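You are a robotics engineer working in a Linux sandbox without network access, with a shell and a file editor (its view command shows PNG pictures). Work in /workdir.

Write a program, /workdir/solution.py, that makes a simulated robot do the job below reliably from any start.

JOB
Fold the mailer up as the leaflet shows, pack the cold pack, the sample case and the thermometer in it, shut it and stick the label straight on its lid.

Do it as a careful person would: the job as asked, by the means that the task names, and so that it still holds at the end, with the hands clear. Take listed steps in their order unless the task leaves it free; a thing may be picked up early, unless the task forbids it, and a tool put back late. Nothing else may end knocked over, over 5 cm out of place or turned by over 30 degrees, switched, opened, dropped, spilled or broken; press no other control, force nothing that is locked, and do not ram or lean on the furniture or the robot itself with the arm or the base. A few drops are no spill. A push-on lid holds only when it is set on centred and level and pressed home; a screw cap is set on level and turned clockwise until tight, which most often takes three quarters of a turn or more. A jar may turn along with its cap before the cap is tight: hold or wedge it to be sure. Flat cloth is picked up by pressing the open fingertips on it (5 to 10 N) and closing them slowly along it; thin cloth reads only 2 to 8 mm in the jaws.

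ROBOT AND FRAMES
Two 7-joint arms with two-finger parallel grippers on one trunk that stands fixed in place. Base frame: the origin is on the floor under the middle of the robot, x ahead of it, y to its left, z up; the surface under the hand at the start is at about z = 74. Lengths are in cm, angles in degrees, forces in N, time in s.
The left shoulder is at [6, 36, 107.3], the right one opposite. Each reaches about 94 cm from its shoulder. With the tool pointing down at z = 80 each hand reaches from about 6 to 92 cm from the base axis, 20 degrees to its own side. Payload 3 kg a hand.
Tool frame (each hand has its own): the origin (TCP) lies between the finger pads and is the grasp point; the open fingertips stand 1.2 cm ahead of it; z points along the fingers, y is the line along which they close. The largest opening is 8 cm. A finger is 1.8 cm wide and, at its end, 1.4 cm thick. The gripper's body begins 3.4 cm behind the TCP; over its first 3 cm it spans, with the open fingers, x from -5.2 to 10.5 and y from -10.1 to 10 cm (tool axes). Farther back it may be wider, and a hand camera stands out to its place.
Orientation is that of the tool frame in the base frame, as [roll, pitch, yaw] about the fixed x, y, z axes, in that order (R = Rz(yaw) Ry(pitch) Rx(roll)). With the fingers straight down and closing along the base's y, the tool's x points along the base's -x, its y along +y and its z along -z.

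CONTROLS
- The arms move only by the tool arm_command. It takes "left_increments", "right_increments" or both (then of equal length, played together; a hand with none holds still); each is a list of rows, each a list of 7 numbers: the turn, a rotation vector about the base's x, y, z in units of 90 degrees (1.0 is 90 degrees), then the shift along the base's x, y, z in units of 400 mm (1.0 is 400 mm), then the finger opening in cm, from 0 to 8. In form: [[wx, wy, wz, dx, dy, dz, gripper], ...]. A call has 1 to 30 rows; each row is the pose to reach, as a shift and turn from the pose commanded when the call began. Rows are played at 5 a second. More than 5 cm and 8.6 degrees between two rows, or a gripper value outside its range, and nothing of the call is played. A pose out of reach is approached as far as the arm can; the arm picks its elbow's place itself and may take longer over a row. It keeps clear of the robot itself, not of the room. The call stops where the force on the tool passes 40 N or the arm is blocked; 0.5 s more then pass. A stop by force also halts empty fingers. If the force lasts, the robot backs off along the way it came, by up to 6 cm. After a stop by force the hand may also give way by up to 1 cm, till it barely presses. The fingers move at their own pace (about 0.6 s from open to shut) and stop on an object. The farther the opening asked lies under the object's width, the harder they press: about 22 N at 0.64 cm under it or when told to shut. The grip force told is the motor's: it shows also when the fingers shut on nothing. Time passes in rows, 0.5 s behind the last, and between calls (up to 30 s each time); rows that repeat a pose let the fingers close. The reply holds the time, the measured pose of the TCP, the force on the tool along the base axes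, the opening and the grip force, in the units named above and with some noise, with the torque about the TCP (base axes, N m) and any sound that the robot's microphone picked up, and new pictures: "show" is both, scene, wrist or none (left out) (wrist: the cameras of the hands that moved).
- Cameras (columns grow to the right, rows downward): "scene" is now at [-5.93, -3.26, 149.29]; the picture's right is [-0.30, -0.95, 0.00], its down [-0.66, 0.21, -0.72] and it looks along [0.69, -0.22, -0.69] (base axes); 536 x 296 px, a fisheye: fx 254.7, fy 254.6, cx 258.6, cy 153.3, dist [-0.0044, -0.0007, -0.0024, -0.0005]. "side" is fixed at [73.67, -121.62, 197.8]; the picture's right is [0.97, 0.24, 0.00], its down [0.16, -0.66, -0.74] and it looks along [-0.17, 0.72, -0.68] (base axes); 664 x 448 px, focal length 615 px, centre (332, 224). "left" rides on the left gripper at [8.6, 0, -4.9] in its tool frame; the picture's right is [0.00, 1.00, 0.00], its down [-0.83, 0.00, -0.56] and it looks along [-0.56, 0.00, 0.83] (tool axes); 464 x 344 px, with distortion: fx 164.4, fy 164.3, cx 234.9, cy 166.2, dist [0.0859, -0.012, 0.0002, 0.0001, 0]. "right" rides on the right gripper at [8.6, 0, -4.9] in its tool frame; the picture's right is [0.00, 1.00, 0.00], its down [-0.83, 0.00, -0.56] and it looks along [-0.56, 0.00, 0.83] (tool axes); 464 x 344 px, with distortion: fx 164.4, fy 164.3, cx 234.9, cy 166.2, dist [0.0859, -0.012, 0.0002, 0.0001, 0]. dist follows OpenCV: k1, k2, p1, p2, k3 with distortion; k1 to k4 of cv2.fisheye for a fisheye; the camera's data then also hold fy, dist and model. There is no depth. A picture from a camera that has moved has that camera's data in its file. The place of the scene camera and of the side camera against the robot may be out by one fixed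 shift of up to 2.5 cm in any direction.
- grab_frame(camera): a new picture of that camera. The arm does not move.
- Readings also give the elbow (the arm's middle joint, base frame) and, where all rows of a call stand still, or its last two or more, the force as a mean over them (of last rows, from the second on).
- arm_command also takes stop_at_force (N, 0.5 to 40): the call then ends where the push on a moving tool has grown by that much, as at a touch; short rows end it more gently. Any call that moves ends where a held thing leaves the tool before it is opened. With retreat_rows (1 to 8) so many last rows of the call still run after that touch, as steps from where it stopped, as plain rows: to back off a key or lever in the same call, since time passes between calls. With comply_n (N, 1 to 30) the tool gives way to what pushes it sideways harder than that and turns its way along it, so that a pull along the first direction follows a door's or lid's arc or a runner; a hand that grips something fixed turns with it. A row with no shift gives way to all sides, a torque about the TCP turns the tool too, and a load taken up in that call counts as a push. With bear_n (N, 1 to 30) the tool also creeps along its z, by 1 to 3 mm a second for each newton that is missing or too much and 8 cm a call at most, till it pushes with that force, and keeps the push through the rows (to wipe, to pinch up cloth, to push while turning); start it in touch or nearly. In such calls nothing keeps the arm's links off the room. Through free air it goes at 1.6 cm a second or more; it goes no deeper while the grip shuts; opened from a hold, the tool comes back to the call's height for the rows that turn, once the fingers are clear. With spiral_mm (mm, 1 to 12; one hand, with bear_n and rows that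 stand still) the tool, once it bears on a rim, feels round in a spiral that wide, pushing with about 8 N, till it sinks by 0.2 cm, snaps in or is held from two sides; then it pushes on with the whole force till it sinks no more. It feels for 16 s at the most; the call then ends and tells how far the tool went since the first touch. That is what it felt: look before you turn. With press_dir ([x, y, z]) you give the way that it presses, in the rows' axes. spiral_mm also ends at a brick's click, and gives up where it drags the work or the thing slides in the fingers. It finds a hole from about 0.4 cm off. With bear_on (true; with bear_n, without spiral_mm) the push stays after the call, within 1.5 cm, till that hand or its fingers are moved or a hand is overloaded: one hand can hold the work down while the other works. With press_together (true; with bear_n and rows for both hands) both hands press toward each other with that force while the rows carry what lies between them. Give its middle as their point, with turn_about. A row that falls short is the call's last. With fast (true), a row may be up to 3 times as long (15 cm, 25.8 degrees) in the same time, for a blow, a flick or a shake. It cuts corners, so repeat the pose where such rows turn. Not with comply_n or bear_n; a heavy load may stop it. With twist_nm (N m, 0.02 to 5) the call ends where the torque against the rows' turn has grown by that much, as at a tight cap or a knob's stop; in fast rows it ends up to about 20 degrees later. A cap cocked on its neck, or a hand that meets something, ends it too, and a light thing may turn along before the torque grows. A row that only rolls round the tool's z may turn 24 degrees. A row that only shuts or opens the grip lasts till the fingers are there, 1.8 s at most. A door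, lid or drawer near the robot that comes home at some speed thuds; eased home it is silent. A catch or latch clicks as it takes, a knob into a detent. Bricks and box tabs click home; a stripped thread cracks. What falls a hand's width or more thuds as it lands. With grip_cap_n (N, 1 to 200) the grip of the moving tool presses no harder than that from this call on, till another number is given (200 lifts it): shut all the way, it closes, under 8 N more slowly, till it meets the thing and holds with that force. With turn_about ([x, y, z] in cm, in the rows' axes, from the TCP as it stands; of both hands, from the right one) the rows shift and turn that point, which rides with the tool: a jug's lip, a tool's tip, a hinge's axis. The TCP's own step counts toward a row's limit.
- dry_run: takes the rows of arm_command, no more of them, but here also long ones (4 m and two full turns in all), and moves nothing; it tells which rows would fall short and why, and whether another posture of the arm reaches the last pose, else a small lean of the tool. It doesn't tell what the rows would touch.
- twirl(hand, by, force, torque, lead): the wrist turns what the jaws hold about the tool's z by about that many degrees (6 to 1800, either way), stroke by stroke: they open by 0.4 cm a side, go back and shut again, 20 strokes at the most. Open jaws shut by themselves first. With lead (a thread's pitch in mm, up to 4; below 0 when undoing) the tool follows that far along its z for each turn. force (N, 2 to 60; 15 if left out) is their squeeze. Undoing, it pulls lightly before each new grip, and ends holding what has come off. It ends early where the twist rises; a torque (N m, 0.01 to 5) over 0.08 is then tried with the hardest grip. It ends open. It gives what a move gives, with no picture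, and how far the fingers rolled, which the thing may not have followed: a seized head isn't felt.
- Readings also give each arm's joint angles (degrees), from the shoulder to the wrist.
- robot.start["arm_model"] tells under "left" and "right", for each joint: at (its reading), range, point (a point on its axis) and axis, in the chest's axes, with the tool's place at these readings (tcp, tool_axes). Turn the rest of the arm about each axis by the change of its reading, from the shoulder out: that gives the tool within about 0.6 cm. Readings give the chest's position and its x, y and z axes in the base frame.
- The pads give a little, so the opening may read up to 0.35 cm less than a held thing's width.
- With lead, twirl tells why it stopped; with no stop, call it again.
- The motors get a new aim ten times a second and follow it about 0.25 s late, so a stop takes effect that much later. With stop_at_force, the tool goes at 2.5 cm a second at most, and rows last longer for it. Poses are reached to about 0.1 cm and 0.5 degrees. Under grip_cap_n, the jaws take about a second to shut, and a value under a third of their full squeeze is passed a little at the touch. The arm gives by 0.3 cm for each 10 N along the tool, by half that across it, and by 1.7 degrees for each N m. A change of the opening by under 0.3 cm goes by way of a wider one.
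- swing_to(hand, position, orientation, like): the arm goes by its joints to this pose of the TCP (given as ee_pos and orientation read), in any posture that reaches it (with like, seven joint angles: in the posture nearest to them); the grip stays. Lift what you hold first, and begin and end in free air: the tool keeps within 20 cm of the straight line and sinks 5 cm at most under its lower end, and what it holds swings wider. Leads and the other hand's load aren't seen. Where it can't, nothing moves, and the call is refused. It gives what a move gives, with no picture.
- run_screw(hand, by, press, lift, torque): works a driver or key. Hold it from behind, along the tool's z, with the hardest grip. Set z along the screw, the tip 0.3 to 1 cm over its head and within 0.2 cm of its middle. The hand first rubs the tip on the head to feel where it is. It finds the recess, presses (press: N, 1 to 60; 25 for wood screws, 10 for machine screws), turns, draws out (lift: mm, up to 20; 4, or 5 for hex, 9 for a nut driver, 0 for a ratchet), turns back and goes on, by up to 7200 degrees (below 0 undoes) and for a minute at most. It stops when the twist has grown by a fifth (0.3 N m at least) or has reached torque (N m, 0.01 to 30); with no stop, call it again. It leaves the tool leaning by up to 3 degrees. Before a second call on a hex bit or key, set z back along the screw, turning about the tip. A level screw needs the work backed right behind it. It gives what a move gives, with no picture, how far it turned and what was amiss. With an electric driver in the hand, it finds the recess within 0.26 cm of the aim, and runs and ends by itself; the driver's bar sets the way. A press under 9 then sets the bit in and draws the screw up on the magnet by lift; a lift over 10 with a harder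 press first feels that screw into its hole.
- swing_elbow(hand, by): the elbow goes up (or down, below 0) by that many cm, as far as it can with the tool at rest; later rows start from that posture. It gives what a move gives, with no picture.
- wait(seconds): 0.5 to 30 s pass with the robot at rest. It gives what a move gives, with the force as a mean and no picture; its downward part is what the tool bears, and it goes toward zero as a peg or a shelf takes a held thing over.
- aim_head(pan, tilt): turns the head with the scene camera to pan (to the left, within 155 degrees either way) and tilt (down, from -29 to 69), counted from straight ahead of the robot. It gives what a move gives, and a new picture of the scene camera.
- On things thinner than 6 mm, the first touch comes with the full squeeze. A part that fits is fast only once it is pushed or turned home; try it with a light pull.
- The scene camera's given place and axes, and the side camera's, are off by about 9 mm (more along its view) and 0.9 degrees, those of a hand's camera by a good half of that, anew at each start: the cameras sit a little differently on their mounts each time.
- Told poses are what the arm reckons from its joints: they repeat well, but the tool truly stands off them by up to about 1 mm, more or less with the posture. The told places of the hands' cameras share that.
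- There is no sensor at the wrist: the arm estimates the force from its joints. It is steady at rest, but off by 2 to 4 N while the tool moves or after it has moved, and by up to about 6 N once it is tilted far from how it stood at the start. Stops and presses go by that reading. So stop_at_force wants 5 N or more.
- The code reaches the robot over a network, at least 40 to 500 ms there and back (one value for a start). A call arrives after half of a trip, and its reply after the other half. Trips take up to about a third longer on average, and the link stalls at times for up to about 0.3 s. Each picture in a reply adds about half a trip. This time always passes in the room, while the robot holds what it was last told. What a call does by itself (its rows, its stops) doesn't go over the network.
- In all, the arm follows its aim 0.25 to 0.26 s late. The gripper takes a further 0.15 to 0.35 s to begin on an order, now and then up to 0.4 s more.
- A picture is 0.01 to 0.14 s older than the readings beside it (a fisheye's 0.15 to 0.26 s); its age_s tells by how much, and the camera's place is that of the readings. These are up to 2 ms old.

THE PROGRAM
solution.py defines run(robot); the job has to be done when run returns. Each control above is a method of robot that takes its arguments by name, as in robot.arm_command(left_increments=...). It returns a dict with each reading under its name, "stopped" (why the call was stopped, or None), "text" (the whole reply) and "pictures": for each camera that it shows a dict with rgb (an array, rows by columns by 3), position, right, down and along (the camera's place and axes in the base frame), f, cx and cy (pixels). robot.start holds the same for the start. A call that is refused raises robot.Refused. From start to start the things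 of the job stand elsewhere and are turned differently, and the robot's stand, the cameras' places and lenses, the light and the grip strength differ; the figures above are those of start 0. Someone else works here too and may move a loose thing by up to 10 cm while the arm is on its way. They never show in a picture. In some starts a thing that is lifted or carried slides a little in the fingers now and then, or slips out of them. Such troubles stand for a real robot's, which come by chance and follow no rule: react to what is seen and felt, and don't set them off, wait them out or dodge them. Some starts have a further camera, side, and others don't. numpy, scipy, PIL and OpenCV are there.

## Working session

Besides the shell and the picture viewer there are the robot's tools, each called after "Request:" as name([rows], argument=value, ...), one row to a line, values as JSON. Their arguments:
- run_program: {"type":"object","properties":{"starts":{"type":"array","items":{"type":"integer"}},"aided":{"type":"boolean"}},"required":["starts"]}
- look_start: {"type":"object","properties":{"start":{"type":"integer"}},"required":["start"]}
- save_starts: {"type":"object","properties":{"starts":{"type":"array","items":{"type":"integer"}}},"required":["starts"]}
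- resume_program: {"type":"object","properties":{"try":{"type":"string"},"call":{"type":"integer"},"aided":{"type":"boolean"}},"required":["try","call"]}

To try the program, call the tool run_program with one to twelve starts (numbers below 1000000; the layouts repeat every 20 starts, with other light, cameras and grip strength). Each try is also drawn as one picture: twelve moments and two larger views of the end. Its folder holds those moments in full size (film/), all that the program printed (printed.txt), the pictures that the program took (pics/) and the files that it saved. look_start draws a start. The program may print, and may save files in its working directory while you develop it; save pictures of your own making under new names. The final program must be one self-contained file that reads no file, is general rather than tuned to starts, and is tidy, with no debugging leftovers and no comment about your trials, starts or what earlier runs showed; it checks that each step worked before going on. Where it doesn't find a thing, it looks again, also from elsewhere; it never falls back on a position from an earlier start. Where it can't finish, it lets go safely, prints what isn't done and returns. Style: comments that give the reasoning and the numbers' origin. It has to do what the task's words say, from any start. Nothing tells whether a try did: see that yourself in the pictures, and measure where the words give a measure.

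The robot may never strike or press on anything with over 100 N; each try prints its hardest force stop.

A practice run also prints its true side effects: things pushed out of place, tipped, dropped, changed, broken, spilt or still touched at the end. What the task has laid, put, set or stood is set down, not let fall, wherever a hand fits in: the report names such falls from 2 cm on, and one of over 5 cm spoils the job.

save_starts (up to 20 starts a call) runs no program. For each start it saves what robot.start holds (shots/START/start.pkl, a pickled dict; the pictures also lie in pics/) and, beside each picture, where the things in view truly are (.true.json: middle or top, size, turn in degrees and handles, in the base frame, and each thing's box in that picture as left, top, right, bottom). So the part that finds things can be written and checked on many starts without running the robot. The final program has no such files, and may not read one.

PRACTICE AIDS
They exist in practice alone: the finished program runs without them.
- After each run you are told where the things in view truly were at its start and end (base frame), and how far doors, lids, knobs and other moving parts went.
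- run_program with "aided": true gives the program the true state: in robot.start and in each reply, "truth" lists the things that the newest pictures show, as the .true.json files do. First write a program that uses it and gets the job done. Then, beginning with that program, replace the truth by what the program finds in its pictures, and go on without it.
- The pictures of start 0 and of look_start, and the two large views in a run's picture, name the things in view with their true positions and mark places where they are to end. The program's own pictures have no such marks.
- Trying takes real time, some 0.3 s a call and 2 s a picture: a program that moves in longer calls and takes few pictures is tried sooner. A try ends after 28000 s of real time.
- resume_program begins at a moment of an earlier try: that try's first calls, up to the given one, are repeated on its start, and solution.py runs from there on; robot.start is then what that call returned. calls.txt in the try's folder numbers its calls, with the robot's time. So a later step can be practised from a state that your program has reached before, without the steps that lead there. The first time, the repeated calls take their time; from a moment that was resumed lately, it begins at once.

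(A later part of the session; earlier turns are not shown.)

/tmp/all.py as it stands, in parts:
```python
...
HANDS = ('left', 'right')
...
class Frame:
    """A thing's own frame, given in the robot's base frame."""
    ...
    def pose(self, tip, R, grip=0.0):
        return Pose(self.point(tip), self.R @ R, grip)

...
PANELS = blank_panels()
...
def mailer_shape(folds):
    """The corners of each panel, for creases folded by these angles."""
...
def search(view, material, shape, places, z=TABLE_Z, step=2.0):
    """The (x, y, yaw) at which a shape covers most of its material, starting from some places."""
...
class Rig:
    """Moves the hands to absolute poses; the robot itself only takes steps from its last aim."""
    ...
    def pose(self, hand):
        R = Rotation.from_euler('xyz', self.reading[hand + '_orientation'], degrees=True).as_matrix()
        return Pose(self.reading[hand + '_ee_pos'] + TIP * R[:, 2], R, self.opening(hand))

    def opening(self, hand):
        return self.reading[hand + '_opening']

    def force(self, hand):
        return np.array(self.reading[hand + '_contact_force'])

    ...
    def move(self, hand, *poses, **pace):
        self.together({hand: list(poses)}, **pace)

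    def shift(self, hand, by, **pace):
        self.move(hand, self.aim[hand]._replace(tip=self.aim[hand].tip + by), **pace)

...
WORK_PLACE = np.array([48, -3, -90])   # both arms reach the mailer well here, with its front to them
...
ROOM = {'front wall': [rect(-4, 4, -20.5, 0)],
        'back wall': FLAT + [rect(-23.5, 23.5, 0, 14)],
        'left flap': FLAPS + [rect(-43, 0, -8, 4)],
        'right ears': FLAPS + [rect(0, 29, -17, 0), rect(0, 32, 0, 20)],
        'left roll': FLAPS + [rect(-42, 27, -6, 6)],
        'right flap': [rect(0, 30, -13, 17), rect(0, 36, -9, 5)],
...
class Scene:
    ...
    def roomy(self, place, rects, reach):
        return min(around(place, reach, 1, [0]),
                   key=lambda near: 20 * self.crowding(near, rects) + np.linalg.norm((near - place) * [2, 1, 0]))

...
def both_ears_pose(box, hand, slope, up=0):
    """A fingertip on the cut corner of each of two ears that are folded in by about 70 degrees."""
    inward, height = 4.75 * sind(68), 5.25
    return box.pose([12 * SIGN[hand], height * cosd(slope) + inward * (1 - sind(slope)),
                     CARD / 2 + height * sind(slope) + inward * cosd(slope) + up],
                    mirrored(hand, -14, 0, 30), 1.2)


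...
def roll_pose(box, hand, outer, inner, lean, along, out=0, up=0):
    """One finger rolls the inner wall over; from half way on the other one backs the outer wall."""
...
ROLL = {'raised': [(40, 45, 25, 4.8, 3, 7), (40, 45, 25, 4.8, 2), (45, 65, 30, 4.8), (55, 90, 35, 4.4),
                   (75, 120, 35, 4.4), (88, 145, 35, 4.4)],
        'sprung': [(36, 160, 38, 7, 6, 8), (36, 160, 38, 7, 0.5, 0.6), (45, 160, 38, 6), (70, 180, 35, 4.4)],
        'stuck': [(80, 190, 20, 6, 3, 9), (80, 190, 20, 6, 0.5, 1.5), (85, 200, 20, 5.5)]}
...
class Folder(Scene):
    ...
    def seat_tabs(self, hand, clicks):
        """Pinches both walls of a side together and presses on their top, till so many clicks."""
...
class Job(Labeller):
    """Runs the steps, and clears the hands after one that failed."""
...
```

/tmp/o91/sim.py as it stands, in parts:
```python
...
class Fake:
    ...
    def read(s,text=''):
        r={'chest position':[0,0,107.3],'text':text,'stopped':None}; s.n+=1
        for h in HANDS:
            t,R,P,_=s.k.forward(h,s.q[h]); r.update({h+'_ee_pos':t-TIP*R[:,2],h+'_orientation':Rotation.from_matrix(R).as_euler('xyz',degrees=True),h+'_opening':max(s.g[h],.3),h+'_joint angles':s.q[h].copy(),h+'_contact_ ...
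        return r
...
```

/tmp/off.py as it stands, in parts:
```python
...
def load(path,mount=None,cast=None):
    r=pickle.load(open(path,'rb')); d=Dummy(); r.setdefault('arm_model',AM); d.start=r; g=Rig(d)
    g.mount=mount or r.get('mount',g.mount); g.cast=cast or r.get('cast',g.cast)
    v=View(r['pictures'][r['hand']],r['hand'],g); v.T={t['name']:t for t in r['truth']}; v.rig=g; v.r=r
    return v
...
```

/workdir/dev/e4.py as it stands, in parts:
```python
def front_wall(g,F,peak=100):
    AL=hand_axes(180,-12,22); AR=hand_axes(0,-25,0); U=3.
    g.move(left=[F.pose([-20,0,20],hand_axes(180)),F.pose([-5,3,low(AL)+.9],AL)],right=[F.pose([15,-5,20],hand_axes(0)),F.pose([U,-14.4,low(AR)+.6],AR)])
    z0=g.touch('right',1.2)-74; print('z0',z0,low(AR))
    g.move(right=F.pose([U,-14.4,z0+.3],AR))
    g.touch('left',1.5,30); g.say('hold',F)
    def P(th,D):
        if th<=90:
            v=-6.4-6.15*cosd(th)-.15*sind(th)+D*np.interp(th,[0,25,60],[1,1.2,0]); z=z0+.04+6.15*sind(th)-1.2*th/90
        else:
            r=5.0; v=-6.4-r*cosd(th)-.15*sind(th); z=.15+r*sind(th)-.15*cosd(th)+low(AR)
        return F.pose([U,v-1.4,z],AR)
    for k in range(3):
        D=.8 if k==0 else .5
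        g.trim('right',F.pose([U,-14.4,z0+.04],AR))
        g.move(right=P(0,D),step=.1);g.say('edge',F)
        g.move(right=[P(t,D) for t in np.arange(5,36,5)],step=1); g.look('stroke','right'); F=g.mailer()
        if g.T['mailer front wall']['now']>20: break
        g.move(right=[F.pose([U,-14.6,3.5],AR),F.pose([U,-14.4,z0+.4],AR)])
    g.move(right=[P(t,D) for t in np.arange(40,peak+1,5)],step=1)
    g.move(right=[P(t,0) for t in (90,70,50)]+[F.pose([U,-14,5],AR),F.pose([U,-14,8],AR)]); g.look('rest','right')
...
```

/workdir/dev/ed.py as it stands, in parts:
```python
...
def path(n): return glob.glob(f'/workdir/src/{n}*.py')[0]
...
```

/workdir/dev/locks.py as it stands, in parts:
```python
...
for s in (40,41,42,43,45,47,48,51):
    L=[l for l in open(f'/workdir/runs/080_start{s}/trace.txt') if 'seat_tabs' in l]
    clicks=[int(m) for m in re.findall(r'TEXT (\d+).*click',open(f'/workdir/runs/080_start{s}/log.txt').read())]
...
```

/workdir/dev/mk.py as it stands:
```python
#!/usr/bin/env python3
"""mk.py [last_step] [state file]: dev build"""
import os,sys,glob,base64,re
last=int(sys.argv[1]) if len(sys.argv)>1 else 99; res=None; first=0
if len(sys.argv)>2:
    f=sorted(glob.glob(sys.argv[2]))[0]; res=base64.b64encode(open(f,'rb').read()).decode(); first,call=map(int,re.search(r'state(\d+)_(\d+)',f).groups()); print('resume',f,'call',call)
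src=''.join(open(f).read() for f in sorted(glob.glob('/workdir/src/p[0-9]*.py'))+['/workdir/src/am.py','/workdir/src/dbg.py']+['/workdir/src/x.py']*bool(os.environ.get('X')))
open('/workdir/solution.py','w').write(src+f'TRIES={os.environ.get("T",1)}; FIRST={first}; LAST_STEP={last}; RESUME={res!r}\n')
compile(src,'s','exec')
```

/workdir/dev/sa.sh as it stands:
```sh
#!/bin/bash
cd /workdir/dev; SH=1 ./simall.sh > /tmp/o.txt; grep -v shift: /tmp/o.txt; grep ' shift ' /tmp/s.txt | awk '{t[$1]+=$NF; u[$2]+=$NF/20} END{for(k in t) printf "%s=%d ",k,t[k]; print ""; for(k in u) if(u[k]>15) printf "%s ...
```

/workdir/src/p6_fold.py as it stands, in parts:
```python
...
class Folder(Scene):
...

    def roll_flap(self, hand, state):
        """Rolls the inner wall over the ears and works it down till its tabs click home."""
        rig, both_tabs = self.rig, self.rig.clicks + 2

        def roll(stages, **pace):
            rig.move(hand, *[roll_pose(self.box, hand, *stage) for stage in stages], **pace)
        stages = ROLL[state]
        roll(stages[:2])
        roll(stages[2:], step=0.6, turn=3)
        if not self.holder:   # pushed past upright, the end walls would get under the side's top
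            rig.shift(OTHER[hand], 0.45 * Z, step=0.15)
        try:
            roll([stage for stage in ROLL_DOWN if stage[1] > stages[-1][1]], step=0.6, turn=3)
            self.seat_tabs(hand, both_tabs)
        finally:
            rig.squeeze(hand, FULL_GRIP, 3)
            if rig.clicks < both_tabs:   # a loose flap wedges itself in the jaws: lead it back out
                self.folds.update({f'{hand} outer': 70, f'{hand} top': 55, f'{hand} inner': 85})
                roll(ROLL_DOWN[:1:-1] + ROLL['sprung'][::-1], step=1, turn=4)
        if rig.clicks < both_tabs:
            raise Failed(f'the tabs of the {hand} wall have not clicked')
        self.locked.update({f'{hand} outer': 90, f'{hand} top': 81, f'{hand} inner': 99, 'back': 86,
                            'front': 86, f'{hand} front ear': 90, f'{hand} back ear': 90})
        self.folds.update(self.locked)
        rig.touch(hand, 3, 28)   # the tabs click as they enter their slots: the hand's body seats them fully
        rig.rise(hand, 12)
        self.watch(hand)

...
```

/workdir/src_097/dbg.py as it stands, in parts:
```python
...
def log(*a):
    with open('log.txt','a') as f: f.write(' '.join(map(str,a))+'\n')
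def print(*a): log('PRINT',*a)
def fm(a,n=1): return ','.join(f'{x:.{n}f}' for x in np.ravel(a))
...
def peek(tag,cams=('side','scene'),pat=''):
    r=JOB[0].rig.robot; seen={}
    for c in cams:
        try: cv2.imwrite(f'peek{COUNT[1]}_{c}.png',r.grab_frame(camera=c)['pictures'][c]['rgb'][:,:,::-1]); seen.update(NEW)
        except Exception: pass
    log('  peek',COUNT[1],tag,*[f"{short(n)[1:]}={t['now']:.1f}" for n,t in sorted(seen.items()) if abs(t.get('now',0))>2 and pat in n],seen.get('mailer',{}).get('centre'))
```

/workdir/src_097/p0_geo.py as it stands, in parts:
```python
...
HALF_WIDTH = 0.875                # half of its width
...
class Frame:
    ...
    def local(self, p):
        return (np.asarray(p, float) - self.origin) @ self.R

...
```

View /workdir/pics/m.png

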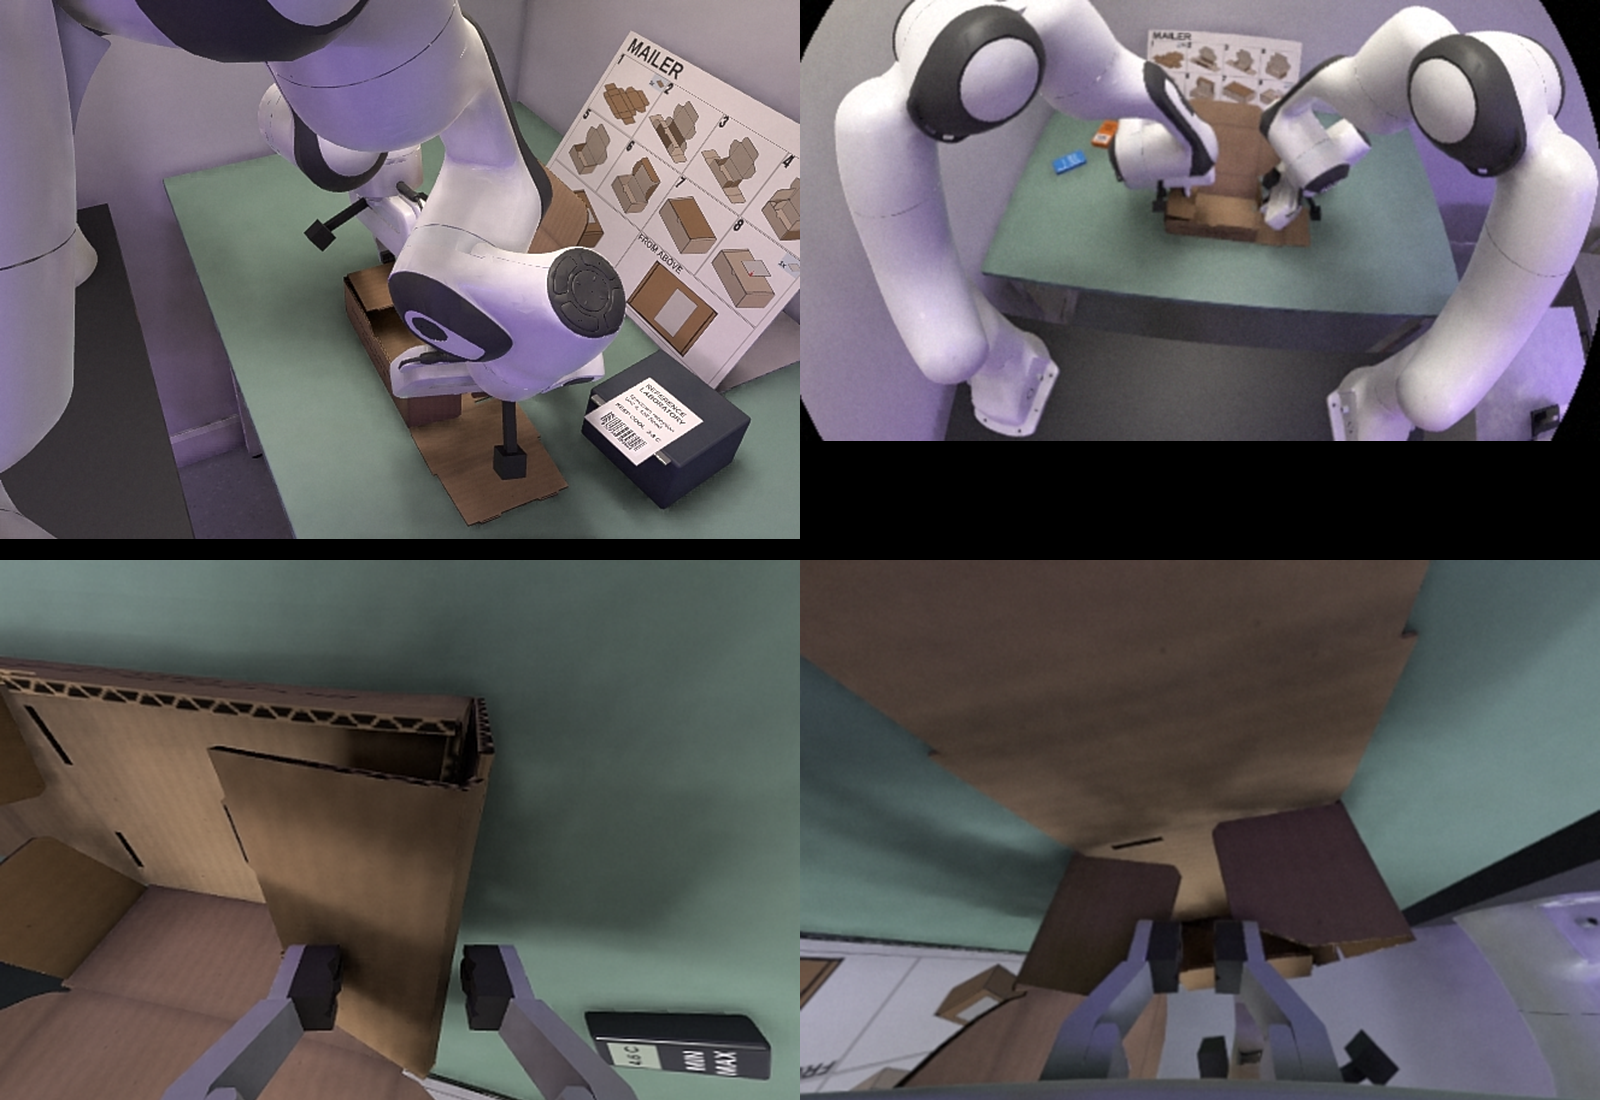

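```bash
cd /workdir && cat > src/x.py <<'E'

def run(robot):
    job=Job(Rig(robot)); rig=job.rig
    rig.mount={h:np.zeros(6) for h in HANDS}
    rig.aim={h:rig.pose(h) for h in HANDS}
    job.box=Frame(*job.roomy(WORK_PLACE,ROOM['left roll'],22))
    rig.aim['right']=both_ears_pose(job.box,'right',90,-0.5); rig.aim['left']=rig.aim['left']._replace(grip=8)
    def tell(tag):
        log(tag,*[f"{h} {fm(rig.pose(h).tip,2)} f {fm(rig.force(h),0)} o{rig.opening(h)}" for h in HANDS],'aim',fm(rig.aim['left'].tip,2))
        peek('',('scene','left','right'))
    tell('start')
    def roll(stages,**pace): rig.move('left',*[roll_pose(job.box,'left',*s) for s in stages],**pace)
    roll(ROLL['raised'][:2]); roll(ROLL['raised'][2:],step=0.6,turn=3); tell('145')
    rig.shift('right',0.45*Z,step=0.15); tell('lifted')
    try:
        for s in [(90, 165, 35, 4.4), (90, 180, 35, 4.4),(90, 190, 31, 4.4), (90, 200, 28, 4.4),(90, 205, 23, 4.6),(90, 210, 17, 4.8), (90, 215, 12, 5), (90, 225, 4, 5.5),(90, 238, 0, 5.7)]:
            roll([s],step=0.6,turn=3); tell(str(s))
    except Failed as e: log('FAIL',e); tell('stop')
E
X=1 T=1 dev/mk.py 6 'runs/095_start105/state3_132.pkl'
```

```text
resume runs/095_start105/state3_132.pkl call 132
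```

Request:
resume_program(try="097_start145", call=324, aided=true)

```text
start 145: the program ran to its end; ended at 657 s after 36 calls; force stops 1, the hardest at 41 N; side effects: send box right front ear is still touched; send box right back ear is still touched; send box left inner is still touched; picture: runs/099_start145/film.png
truly, at the start (base frame, cm): mailer middle [37.0, -1.4, 74.1], turned -85.0 degrees; cold pack middle [48.1, 35.5, 74.9], turned -144.0 degrees; mailer inside top [37.4, -1.4, 74.3], turned -85.0 degrees; sample case middle [34.5, 32.2, 75.0], turned -101.0 degrees; thermometer middle [57.7, 28.6, 74.8], turned -161.0 degrees; label middle [60.8, -24.7, 81.5], turned -81.0 degrees; mailer back wall middle [46.5, -0.6, 74.1], turned to -0.0 degrees (shut 90.0, open 0.0); mailer right back ear middle [47.4, -13.5, 74.1], turned to 0.0 degrees (shut 90.0, open 0.0); mailer lid middle [55.8, 0.1, 74.1], turned to -0.0 degrees (shut 90.0, open 0.0); mailer right lid wing middle [56.9, -11.4, 74.1], turned to 0.0 degrees (shut 90.0, open 0.0); mailer right outer wall middle [38.0, -14.9, 74.1], turned to 0.0 degrees (shut 90.0, open 0.0); mailer right wall top middle [38.3, -18.3, 74.1], turned to 0.0 degrees (shut 90.0, open 0.0); mailer tuck flap middle [64.8, 0.8, 74.1], turned to -0.0 degrees (shut 90.0, open 0.0); mailer left back ear middle [45.3, 12.2, 74.1], turned to 0.0 degrees (shut 90.0, open 0.0); mailer left lid wing middle [55.0, 11.6, 74.1], turned to 0.0 degrees (shut 90.0, open 0.0); mailer right inner wall middle [38.6, -21.8, 74.1], turned to 0.0 degrees (shut 90.0, open 0.0)
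truly, at the end (base frame, cm): mailer middle [47.8, -2.5, 74.1], turned -93.0 degrees; cold pack middle [61.2, 39.7, 74.9], turned -144.0 degrees; mailer inside top [48.2, -2.5, 74.3], turned -93.0 degrees; sample case middle [73.1, 31.9, 75.0], turned -101.0 degrees; thermometer middle [58.7, 22.1, 74.8], turned -153.0 degrees; label middle [60.8, -24.7, 81.5], turned -81.0 degrees; mailer left wall top middle [48.3, 8.0, 80.8], turned to 24.5 degrees (shut 90.0, open 0.0); mailer left inner wall middle [48.1, 4.8, 81.3], turned to 63.9 degrees (shut 90.0, open 0.0); mailer left outer wall middle [48.3, 8.0, 77.3], turned to 87.1 degrees (shut 90.0, open 0.0); mailer right back ear middle [52.6, -12.2, 78.1], turned to 100.9 degrees (shut 90.0, open 0.0); mailer right front ear middle [43.7, -12.0, 77.3], turned to 96.5 degrees (shut 90.0, open 0.0); mailer left front ear middle [44.6, 7.5, 77.3], turned to 92.9 degrees (shut 90.0, open 0.0); mailer left back ear middle [53.4, 7.3, 78.1], turned to 88.2 degrees (shut 90.0, open 0.0); mailer right outer wall middle [47.2, -16.0, 74.2], turned to 0.2 degrees (shut 90.0, open 0.0); mailer right wall top middle [47.1, -19.5, 74.2], turned to -0.0 degrees (shut 90.0, open 0.0); mailer right inner wall middle [46.9, -22.9, 74.2], turned to -0.1 degrees (shut 90.0, open 0.0)
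truly, parts that move: mailer back wall turns from 90 (shut) to 0 (open) degrees: -0 at the start, -0 to 84.6 on the way, 84.6 at the end; mailer right back ear turns from 90 (shut) to 0 (open) degrees: 0 at the start, 0 to 101.2 on the way, 100.9 at the end; mailer lid turns from 90 (shut) to 0 (open) degrees: -0 at the start, -0 to 0.1 on the way, 0.1 at the end; mailer right lid wing turns from 90 (shut) to 0 (open) degrees: 0 at the start, 0 to 0.3 on the way, 0.3 at the end; mailer right outer wall turns from 90 (shut) to 0 (open) degrees: 0 at the start, 0 to 0.3 on the way, 0.2 at the end; mailer right wall top turns from 90 (shut) to 0 (open) degrees: 0 at the start, -0.2 to 0 on the way, -0 at the end; mailer tuck flap turns from 90 (shut) to 0 (open) degrees: -0 at the start, -0 to -0 on the way, -0 at the end; mailer left back ear turns from 90 (shut) to 0 (open) degrees: 0 at the start, 0 to 97.1 on the way, 88.2 at the end
```

```bash
cd /workdir; cut -c1-220 runs/099_start145/log.txt
```

```text
start left 44.38,18.70,97.99 f -1,-0,1 o7.99 right 48.11,-12.02,79.13 f 0,-1,3 o1.15 aim 44.38,18.70,97.99
  peek 135  BW=84.6 FW=91.1 RBE=76.6 RFE=69.8 [48.0, 0.0, 74.1]
145 left 48.05,9.56,81.81 f -0,4,3 o3.92 right 48.04,-12.04,79.05 f -1,-1,2 o1.18 aim 48.00,9.49,81.77
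  peek 140  LBE=95.4 LFE=92.7 LIW=13.3 LOW=90.5 LWT=30.2 RBE=84.6 RFE=78.9 [47.9, -0.8, 74.2]
lifted left 48.04,9.52,81.84 f -0,0,4 o4.0 right 48.00,-12.06,79.35 f -1,-0,-2 o1.18 aim 48.00,9.49,81.77
  peek 144  LBE=95.3 LFE=92.7 LIW=10.8 LOW=90.5 LWT=29.6 RBE=86.6 RFE=81.0 [47.8, -1.0, 74.1]
(90, 165, 35, 4.4) left 48.01,8.71,80.83 f -1,-0,5 o4.22 right 48.02,-12.08,79.39 f -1,-1,-0 o1.18 aim 48.00,8.74,80.74
  peek 148  LBE=96.1 LFE=92.8 LIW=13.4 LOW=90.5 LWT=34.4 RBE=97.7 RFE=93.3 [47.8, -2.2, 74.1]
(90, 180, 35, 4.4) left 48.06,8.60,80.38 f -3,-0,16 o4.59 right 48.00,-12.08,79.39 f -1,-0,-1 o1.18 aim 48.00,8.64,79.84
  peek 152  LBE=97.1 LFE=93.6 LIW=21.3 LOW=90.5 LWT=36.3 RBE=98.8 RFE=94.7 [47.8, -2.3, 74.1]
(90, 190, 31, 4.4) left 48.06,8.55,80.25 f -5,3,22 o4.59 right 47.99,-12.08,79.40 f -1,-0,-0 o1.18 aim 48.00,8.63,79.44
  peek 156  LBE=95.8 LFE=100.5 LIW=52.4 LOW=90.7 LWT=27.0 RBE=98.8 RFE=94.6 [47.8, -2.3, 74.1]
(90, 200, 28, 4.4) left 48.08,8.56,80.08 f -8,1,29 o4.37 right 48.00,-12.06,79.40 f -1,-1,-1 o1.18 aim 48.00,8.67,79.03
  peek 160  LBE=94.1 LFE=102.8 LIW=71.9 LOW=90.8 LWT=19.3 RBE=98.8 RFE=94.6 [47.8, -2.3, 74.1]
(90, 205, 23, 4.6) left 48.10,8.60,80.22 f -11,5,36 o4.29 right 47.99,-12.05,79.41 f -0,-1,-1 o1.18 aim 48.00,8.61,78.84
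  peek 164  LBE=94.3 LFE=108.5 LIW=73.9 LOW=91.0 LWT=18.4 RBE=98.9 RFE=94.8 [47.8, -2.3, 74.1]
   TEXT 165  stopped in row 2 (left hand): the force on the tool passed its limit at 41 N (the readings are from after the stop); the commanded pose is now the measured one
FAIL the arm stopped: stopped in row 2 (left hand): the force on the tool passed its limit at 41 N (the readings are from after the stop); the commanded pose is now the measured one
stop left 48.12,8.52,80.31 f -1,1,4 o5.7 right 48.06,-12.22,79.41 f -0,-2,-0 o1.18 aim 48.12,8.52,80.31
  peek 168  LBE=88.2 LFE=92.9 LIW=63.8 LOW=87.2 LWT=24.5 RBE=100.9 RFE=96.5 [47.8, -2.5, 74.1]
```

```bash
cd /workdir; python3 - <<'E'
s=open('/workdir/src/x.py').read()
i=s.index("    roll(ROLL['raised'][:2])")
s=s[:i]+'''    for _ in range(2): rig.shift('right',-0.17*Z,step=0.1); tell('deeper')
    roll(ROLL['raised'][:2]); roll(ROLL['raised'][2:],step=0.6,turn=3); tell('145')
    try:
        for s in [(90, 165, 35, 4.4), (90, 180, 35, 4.4), None, (90, 200, 28, 4.4),(90, 215, 12, 5), (90, 225, 4, 5.5),(90, 238, 0, 5.7)]:
            if s: roll([s],step=0.6,turn=3)
            else: rig.shift('right',0.79*Z,step=0.15)
            tell(str(s))
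        job.holder=None; job.seat_tabs('left',2); tell('seated %d'%rig.clicks)
    except Failed as e: log('FAIL',e); tell('stop')
'''
open('/workdir/src/x.py','w').write(s)
E
X=1 T=1 dev/mk.py 6 'runs/095_start105/state3_132.pkl'
```

```text
resume runs/095_start105/state3_132.pkl call 132
```

Request:
resume_program(try="097_start145", call=324, aided=true)

```text
start 145: the program ran to its end; ended at 658 s after 36 calls; force stops 1, the hardest at 43 N; side effects: send box right front ear is still touched; send box right back ear is still touched; send box left inner is still touched; picture: runs/100_start145/film.png
truly, at the start (base frame, cm): mailer middle [37.0, -1.4, 74.1], turned -85.0 degrees; cold pack middle [48.1, 35.5, 74.9], turned -144.0 degrees; mailer inside top [37.4, -1.4, 74.3], turned -85.0 degrees; sample case middle [34.5, 32.2, 75.0], turned -101.0 degrees; thermometer middle [57.7, 28.6, 74.8], turned -161.0 degrees; label middle [60.8, -24.7, 81.5], turned -81.0 degrees; mailer back wall middle [46.5, -0.6, 74.1], turned to -0.0 degrees (shut 90.0, open 0.0); mailer right back ear middle [47.4, -13.5, 74.1], turned to 0.0 degrees (shut 90.0, open 0.0); mailer lid middle [55.8, 0.1, 74.1], turned to -0.0 degrees (shut 90.0, open 0.0); mailer right lid wing middle [56.9, -11.4, 74.1], turned to 0.0 degrees (shut 90.0, open 0.0); mailer right outer wall middle [38.0, -14.9, 74.1], turned to 0.0 degrees (shut 90.0, open 0.0); mailer right wall top middle [38.3, -18.3, 74.1], turned to 0.0 degrees (shut 90.0, open 0.0); mailer tuck flap middle [64.8, 0.8, 74.1], turned to -0.0 degrees (shut 90.0, open 0.0); mailer left back ear middle [45.3, 12.2, 74.1], turned to 0.0 degrees (shut 90.0, open 0.0); mailer left lid wing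 middle [55.0, 11.6, 74.1], turned to 0.0 degrees (shut 90.0, open 0.0); mailer right inner wall middle [38.6, -21.8, 74.1], turned to 0.0 degrees (shut 90.0, open 0.0)
truly, at the end (base frame, cm): mailer middle [48.0, -0.2, 74.1], turned -92.0 degrees; cold pack middle [61.2, 39.7, 74.9], turned -144.0 degrees; mailer inside top [48.4, -0.3, 74.3], turned -92.0 degrees; sample case middle [73.1, 31.9, 75.0], turned -101.0 degrees; thermometer middle [58.7, 22.1, 74.8], turned -153.0 degrees; label middle [60.8, -24.7, 81.5], turned -81.0 degrees; mailer left wall top middle [48.3, 9.9, 80.8], turned to 19.0 degrees (shut 90.0, open 0.0); mailer left inner wall middle [48.2, 6.7, 80.7], turned to 77.6 degrees (shut 90.0, open 0.0); mailer left outer wall middle [48.3, 10.0, 77.3], turned to 90.8 degrees (shut 90.0, open 0.0); mailer right front ear middle [43.8, -11.0, 77.4], turned to 72.0 degrees (shut 90.0, open 0.0); mailer left front ear middle [44.5, 9.5, 77.4], turned to 97.7 degrees (shut 90.0, open 0.0); mailer right back ear middle [52.7, -11.0, 78.0], turned to 78.1 degrees (shut 90.0, open 0.0); mailer left back ear middle [53.2, 9.4, 78.1], turned to 93.6 degrees (shut 90.0, open 0.0); mailer right outer wall middle [47.6, -13.7, 74.2], turned to 0.0 degrees (shut 90.0, open 0.0); mailer right wall top middle [47.5, -17.2, 74.2], turned to 0.0 degrees (shut 90.0, open 0.0); mailer right inner wall middle [47.4, -20.7, 74.2], turned to -0.0 degrees (shut 90.0, open 0.0)
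truly, parts that move: mailer back wall turns from 90 (shut) to 0 (open) degrees: -0 at the start, -0 to 85.4 on the way, 85.4 at the end; mailer right back ear turns from 90 (shut) to 0 (open) degrees: 0 at the start, 0 to 79 on the way, 78.1 at the end; mailer lid turns from 90 (shut) to 0 (open) degrees: -0 at the start, -0 to 0.1 on the way, 0.1 at the end; mailer right lid wing turns from 90 (shut) to 0 (open) degrees: 0 at the start, 0 to 0.3 on the way, 0.3 at the end; mailer right outer wall turns from 90 (shut) to 0 (open) degrees: 0 at the start, 0 to 1.6 on the way, 0 at the end; mailer right wall top turns from 90 (shut) to 0 (open) degrees: 0 at the start, -0.2 to 0 on the way, 0 at the end; mailer tuck flap turns from 90 (shut) to 0 (open) degrees: -0 at the start, -0 to -0 on the way, -0 at the end; mailer left back ear turns from 90 (shut) to 0 (open) degrees: 0 at the start, 0 to 97.6 on the way, 93.6 at the end
```

```bash
cd /workdir; cut -c1-220 runs/100_start145/log.txt | sed -E 's/ aim.*//; s/ o[0-9.]+//g'
```

```text
start left 44.38,18.70,97.99 f -1,-0,1 right 48.11,-12.02,79.13 f 0,-1,3
  peek 135  BW=84.6 FW=91.1 RBE=76.6 RFE=69.8 [48.0, 0.0, 74.1]
deeper left 44.38,18.70,97.99 f -1,-1,1 right 48.11,-12.04,79.05 f 0,-1,6
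  peek 139  BW=85.0 FW=91.8 RBE=76.4 RFE=69.1 [48.0, 0.0, 74.2]
deeper left 44.38,18.70,97.99 f -1,-1,1 right 48.11,-12.07,79.00 f -0,-2,8
  peek 143  BW=85.4 FW=92.1 RBE=76.6 RFE=69.0 [48.0, 0.0, 74.2]
145 left 48.04,9.62,81.77 f -0,4,3 right 48.11,-12.12,78.91 f 0,-4,7
  peek 148  LBE=97.6 LFE=103.4 LIW=12.9 LOW=90.8 LWT=38.9 RBE=76.0 RFE=69.7 [47.9, 0.0, 74.4]
(90, 165, 35, 4.4) left 48.05,8.75,80.91 f -2,2,6 right 48.11,-12.09,78.88 f -0,-3,7
  peek 152  FW=92.2 LBE=97.6 LFE=106.3 LIW=34.5 LOW=90.9 LWT=34.3 RBE=78.8 RFE=72.4 [47.9, -0.3, 74.1]
(90, 180, 35, 4.4) left 48.07,8.58,79.92 f -1,2,7 right 48.11,-12.08,78.88 f 0,-2,7
  peek 156  FW=92.2 LBE=95.5 LFE=106.3 LIW=63.6 LOW=90.9 LWT=25.2 RBE=78.9 RFE=72.6 [47.9, -0.3, 74.1]
None left 48.06,8.60,79.89 f -1,2,6 right 48.05,-12.03,79.37 f -1,-1,-2
  peek 160  FW=87.7 LBE=95.2 LFE=101.2 LIW=64.6 LOW=90.7 LWT=24.9 RBE=79.0 RFE=72.4 [47.9, -0.3, 74.1]
(90, 200, 28, 4.4) left 48.08,8.72,79.78 f -7,4,21 right 48.03,-12.03,79.41 f -1,-1,-1
  peek 164  FW=86.7 LBE=93.9 LFE=121.0 LIW=83.5 LOW=91.4 LWT=14.5 RBE=78.5 RFE=72.1 [47.9, -0.3, 74.1]
   TEXT 165  stopped in row 6 (left hand): the force on the tool passed its limit at 43 N (the readings are from after the stop); the commanded pose is now the measured one
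FAIL the arm stopped: stopped in row 6 (left hand): the force on the tool passed its limit at 43 N (the readings are from after the stop); the commanded pose is now the measured one
stop left 48.25,8.56,80.34 f 0,-1,7 right 48.01,-12.13,79.37 f -0,-1,0
  peek 168  LBE=93.6 LFE=97.7 LIW=77.6 LOW=90.8 LWT=18.9 RBE=78.1 RFE=72.0 [48.0, -0.2, 74.1]
```

```bash
cd /workdir && python3 - <<'E'
import sys; sys.path.insert(0,'/workdir/dev')
from off import *
import re
for d in sorted(glob.glob('/workdir/runs/09[25]*')+glob.glob('/workdir/runs/08[016]*')):
    try: L=open(d+'/log.txt').read()
    except Exception: continue
    if '== 6' not in L: continue
    S=L[L.index('== 6'):].split('== 7')[0]
    m=re.search(r'k(\d+)l [^\n]*? F=(\d+)\S* B=(\d+)',S); e=re.search(r'k(\d+)r [^\n]*? RFE=(\d+)\S* RBE=(\d+)',S)
    if not m or not e: continue
    r=pickle.load(open(f'{d}/k{int(m[1]):03d}.pkl','rb')); T={t['name']:t.get('now') for t in r['truth']}
    r0=pickle.load(open(f'{d}/k{int(e[1]):03d}.pkl','rb')); T0={t['name']:t.get('now') for t in r0['truth']}
    tr=[l for l in open(d+'/trace.txt') if 'roll_flap' in l and 'seat' not in l][:6]
    f=[re.search(r'l:\S+ f(\S+)',l)[1] for l in tr if abs(float(re.search(r'l:[^,]+,[^,]+,(\S+)',l)[1])-78.5)<0.9][:1]
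    print(d[14:],'F',m[2],T.get('mailer front wall'),'B',m[3],T.get('mailer back wall'),'| free RFE',e[2],T0.get('mailer right front ear'),'RBE',e[3],T0.get('mailer right back ear'),'held',T.get('mailer right front ear'),T.get('mailer right back ear'),'z',r['right_ee_pos'][2],'fz',r['right_contact_force'][2],*f)
E
```

```text
080_start40 F 94 89.9 B 90 89.4 | free RFE 72 70.0 RBE 67 None held 68.8 65.2 z 80.15 fz 8.5 -2,-0,2
080_start41 F 102 89.5 B 88 88.7 | free RFE 72 68.8 RBE 67 None held 67.8 66.0 z 80.2 fz 6.4 2,2,2
080_start42 F 92 89.8 B 88 87.7 | free RFE 72 70.6 RBE 67 None held 70.0 70.4 z 80.14 fz 5.5 1,-1,3
080_start43 F 110 89.9 B 89 89.2 | free RFE 72 70.7 RBE 67 None held 69.2 67.5 z 80.17 fz 6.4 -1,-2,3
080_start45 F 94 89.8 B 90 89.9 | free RFE 72 69.9 RBE 67 None held 68.7 66.5 z 80.13 fz 6.4 -1,1,5
080_start47 F 95 89.6 B 88 88.5 | free RFE 72 69.8 RBE 67 None held 68.3 67.0 z 80.16 fz 4.4 -3,-1,3
080_start48 F 94 90.0 B 90 89.8 | free RFE 72 70.2 RBE 67 None held 68.9 67.3 z 80.24 fz 8.4 -0,-1,1
080_start51 F 92 90.0 B 89 89.3 | free RFE 72 69.5 RBE 67 None held 67.7 66.8 z 80.16 fz 6.7 0,-1,2
081_start14 F 95 89.4 B 89 88.9 | free RFE 72 69.6 RBE 67 None held 68.8 67.0 z 80.15 fz 7.7 1,1,2
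081_start44 F 93 89.4 B 89 88.6 | free RFE 72 69.2 RBE 67 None held 68.5 66.7 z 80.1 fz 5.3 2,0,3
081_start46 F 93 89.6 B 90 89.9 | free RFE 72 69.8 RBE 67 None held 69.1 67.6 z 80.18 fz 8.3 0,-2,4
081_start47 F 94 89.5 B 88 88.3 | free RFE 72 69.8 RBE 67 None held 68.7 66.1 z 80.17 fz 5.5 -2,-1,5
081_start49 F 93 89.3 B 91 90.6 | free RFE 72 71.1 RBE 67 None held 70.4 66.4 z 80.17 fz 8.1 1,0,3
081_start50 F 95 89.5 B 88 87.9 | free RFE 72 70.1 RBE 67 None held 68.7 68.9 z 80.14 fz 5.6 -0,-2,3
081_start52 F 93 89.7 B 88 88.0 | free RFE 72 70.1 RBE 67 None held 68.8 68.1 z 80.18 fz 8.9 -1,-1,5
081_start56 F 94 89.3 B 90 90.1 | free RFE 72 69.9 RBE 67 None held 68.7 66.1 z 80.11 fz 7.0 0,-2,2
081_start57 F 90 89.5 B 88 87.9 | free RFE 72 69.8 RBE 67 None held 69.0 69.8 z 80.17 fz 8.8 1,-1,1
081_start58 F 94 89.4 B 88 87.9 | free RFE 72 68.8 RBE 67 None held 67.9 66.2 z 80.11 fz 5.1 2,2,4
081_start59 F 102 89.1 B 90 89.0 | free RFE 72 68.9 RBE 67 None held 68.1 66.9 z 80.18 fz 4.8 -0,1,2
086_start60 F 94 89.2 B 86 87.0 | free RFE 72 68.6 RBE 67 None held 68.0 66.9 z 80.08 fz 0.7 1,-2,2
086_start61 F 95 89.7 B 90 90.6 | free RFE 72 70.7 RBE 67 None held 69.5 66.3 z 80.17 fz 7.4 1,-3,1
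086_start62 F 94 89.6 B 85 85.1 | free RFE 72 69.7 RBE 67 None held 69.1 72.0 z 80.16 fz 6.2 2,2,1
086_start63 F 92 89.5 B 90 89.5 | free RFE 72 71.3 RBE 67 None held 70.2 66.7 z 80.16 fz 5.8 -2,-3,3
086_start65 F 94 90.0 B 84 85.2 | free RFE 72 70.3 RBE 67 None held 69.8 73.8 z 80.14 fz 4.7 -1,-0,4
086_start67 F 101 89.8 B 91 90.5 | free RFE 72 69.9 RBE 67 None held 68.7 67.1 z 80.18 fz 8.7 1,-0,3
086_start68 F 93 89.3 B 88 87.5 | free RFE 72 69.0 RBE 67 None held 68.4 67.5 z 80.16 fz 5.8 -0,-3,3
086_start71 F 94 89.4 B 89 89.3 | free RFE 72 70.1 RBE 67 None held 69.6 67.5 z 80.14 fz 6.0 1,0,2
086_start72 F 94 89.1 B 87 87.4 | free RFE 72 69.8 RBE 67 None held 69.0 67.6 z 80.18 fz 6.6 3,1,4
086_start74 F 102 89.9 B 90 90.6 | free RFE 72 69.2 RBE 67 None held 67.4 64.9 z 80.17 fz 10.6 2,-1,4
086_start75 F 93 89.3 B 89 88.9 | free RFE 72 71.5 RBE 67 None held 70.7 68.2 z 80.15 fz 4.4 1,-0,2
092_start101 F 94 89.5 B 90 89.9 | free RFE 72 69.4 RBE 67 None held 68.2 65.8 z 80.16 fz 5.8 0,-1,3
092_start102 F 92 89.8 B 88 87.6 | free RFE 72 70.5 RBE 67 None held 69.1 68.7 z 80.17 fz 7.8 1,-1,3
092_start104 F 92 89.8 B 89 88.8 | free RFE 72 69.4 RBE 67 None held 67.7 65.7 z 80.11 fz 6.7 2,2,3
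092_start105 F 93 89.2 B 88 88.1 | free RFE 72 69.8 RBE 67 None held 68.3 67.3 z 80.17 fz 6.7 1,-2,2
092_start107 F 96 89.8 B 87 87.6 | free RFE 72 69.5 RBE 67 None held 67.8 67.6 z 80.12 fz 6.3 0,-2,7
092_start108 F 94 89.7 B 89 89.6 | free RFE 72 68.9 RBE 67 None held 67.8 67.3 z 80.19 fz 6.0 1,-2,3
092_start109 F 91 86.1 B 91 90.8 | free RFE 72 76.0 RBE 67 None held 75.8 66.2 z 80.11 fz 5.4 -0,1,5
092_start110 F 94 89.8 B 89 89.1 | free RFE 72 69.1 RBE 67 None held 68.3 66.5 z 80.16 fz 7.4 -0,-2,5
095_start107 F 96 89.3 B 86 87.0 | free RFE 72 69.6 RBE 67 None held 68.0 68.2 z 80.15 fz 6.1 2,-0,7
095_start120 F 95 89.6 B 89 88.9 | free RFE 72 69.5 RBE 67 None held 68.4 64.6 z 80.16 fz 6.4 2,-2,2
095_start121 F 94 89.9 B 88 87.9 | free RFE 72 70.0 RBE 67 None held 68.6 70.1 z 80.24 fz 6.9 -1,-3,4
095_start124 F 93 89.6 B 90 89.7 | free RFE 72 69.8 RBE 67 None held 68.5 66.1 z 80.16 fz 6.3 -0,-2,2
095_start126 F 92 89.9 B 90 89.6 | free RFE 72 70.9 RBE 67 None held 69.6 67.8 z 80.2 fz 9.1 -1,-1,4
095_start128 F 94 89.7 B 89 88.4 | free RFE 72 68.8 RBE 67 None held 67.5 67.7 z 80.17 fz 5.8 -2,-0,2
095_start136 F 94 89.6 B 89 88.7 | free RFE 72 70.0 RBE 67 None held 69.1 66.2 z 80.13 fz 3.6 2,0,3
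095_start138 F 92 89.9 B 91 90.4 | free RFE 72 70.7 RBE 67 None held 69.3 67.6 z 80.16 fz 8.6 0,-1,0
```

```bash
cd /workdir; grep -n "FINGER =\|HALF_WIDTH\b.*=" src/p0_geo.py; python3 - <<'E'
import sys; sys.path.insert(0,'/workdir/dev')
from off import *
box=Frame(0,0,0)
for slope,up in ((58,-0.1),(90,-0.25)):
  p=both_ears_pose(box,'right',slope,up); tip=box.local(p.tip); print('slope',slope,'tip',fm(tip,2))
  for sy in (-1,1):
    print('  finger',*[fm(tip+p.R@[sx*HALF_WIDTH,sy*y,0],2) for y in (0.6,2.0) for sx in (-1,1)],sep=' | ')
  def first_touch(wall,ear):
    # wall angle at which the ear just clears the fingers; where it touches (tool axes)
    for a in np.arange(50,100,0.25):
        P=mailer_shape({wall:a,f'right {wall} ear':ear})[list(PANELS).index(f'right {wall} ear')]
        pts=np.concatenate([np.concatenate(np.linspace(Q,np.roll(Q,1,0),60)) for Q in (P[:5],P[5:],(P[:5]+P[5:])/2)])
        l=(pts-tip)@p.R
        ins=(abs(l[:,0])<HALF_WIDTH)&(abs(abs(l[:,1])-1.3)<0.7)&(l[:,2]<0)
        if ins.any(): last=(a,l[ins].mean(0))
    return locals().get('last')
  for wall in (('back',) if slope<80 else ('back','front')):
    print(' ',wall,*[f'{e}:'+(lambda r: 'miss' if r is None else f'{r[0]:.1f}@x{r[1][0]:.1f},y{r[1][1]:.1f}')(first_touch(wall,e)) for e in range(54,82,3)])
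E
```

```text
28:FINGER = 1.4                      # a fingertip's thickness
29:HALF_WIDTH = 0.875                # half of its width
slope 58 tip 12.00,3.45,6.84
  finger | 11.39,4.25,7.19 | 12.86,3.82,6.34 | 11.68,5.60,7.02 | 13.15,5.18,6.17
  finger | 11.14,3.08,7.33 | 12.61,2.66,6.48 | 10.85,1.72,7.50 | 12.32,1.30,6.65
  back 54:70.0@x0.8,y-1.3 57:69.0@x0.9,y-1.0 60:67.8@x0.8,y-0.7 63:66.0@x0.6,y-0.6 66:64.0@x0.3,y-0.6 69:61.8@x0.0,y-0.6 72:59.5@x-0.3,y-0.6 75:57.2@x-0.6,y-0.6 78:miss 81:miss
slope 90 tip 12.00,0.00,5.15
  finger | 11.39,0.79,5.50 | 12.86,0.37,4.65 | 11.68,2.15,5.33 | 13.15,1.73,4.48
  finger | 11.14,-0.37,5.65 | 12.61,-0.79,4.80 | 10.85,-1.73,5.82 | 12.32,-2.15,4.97
  back 54:98.8@x0.7,y-2.0 57:98.5@x0.3,y-2.0 60:97.5@x-0.1,y-2.0 63:96.2@x-0.4,y-2.0 66:95.0@x-0.6,y-2.0 69:93.0@x-0.9,y-2.0 72:88.8@x-0.9,y-1.8 75:84.5@x-0.9,y-1.4 78:miss 81:miss
  front 54:99.8@x0.8,y1.9 57:99.8@x0.7,y2.0 60:99.5@x0.7,y2.0 63:96.8@x0.6,y2.0 66:94.0@x0.4,y2.0 69:91.5@x0.3,y2.0 72:89.0@x0.1,y2.0 75:86.0@x-0.1,y2.0 78:83.2@x-0.4,y2.0 81:80.2@x-0.7,y2.0
```

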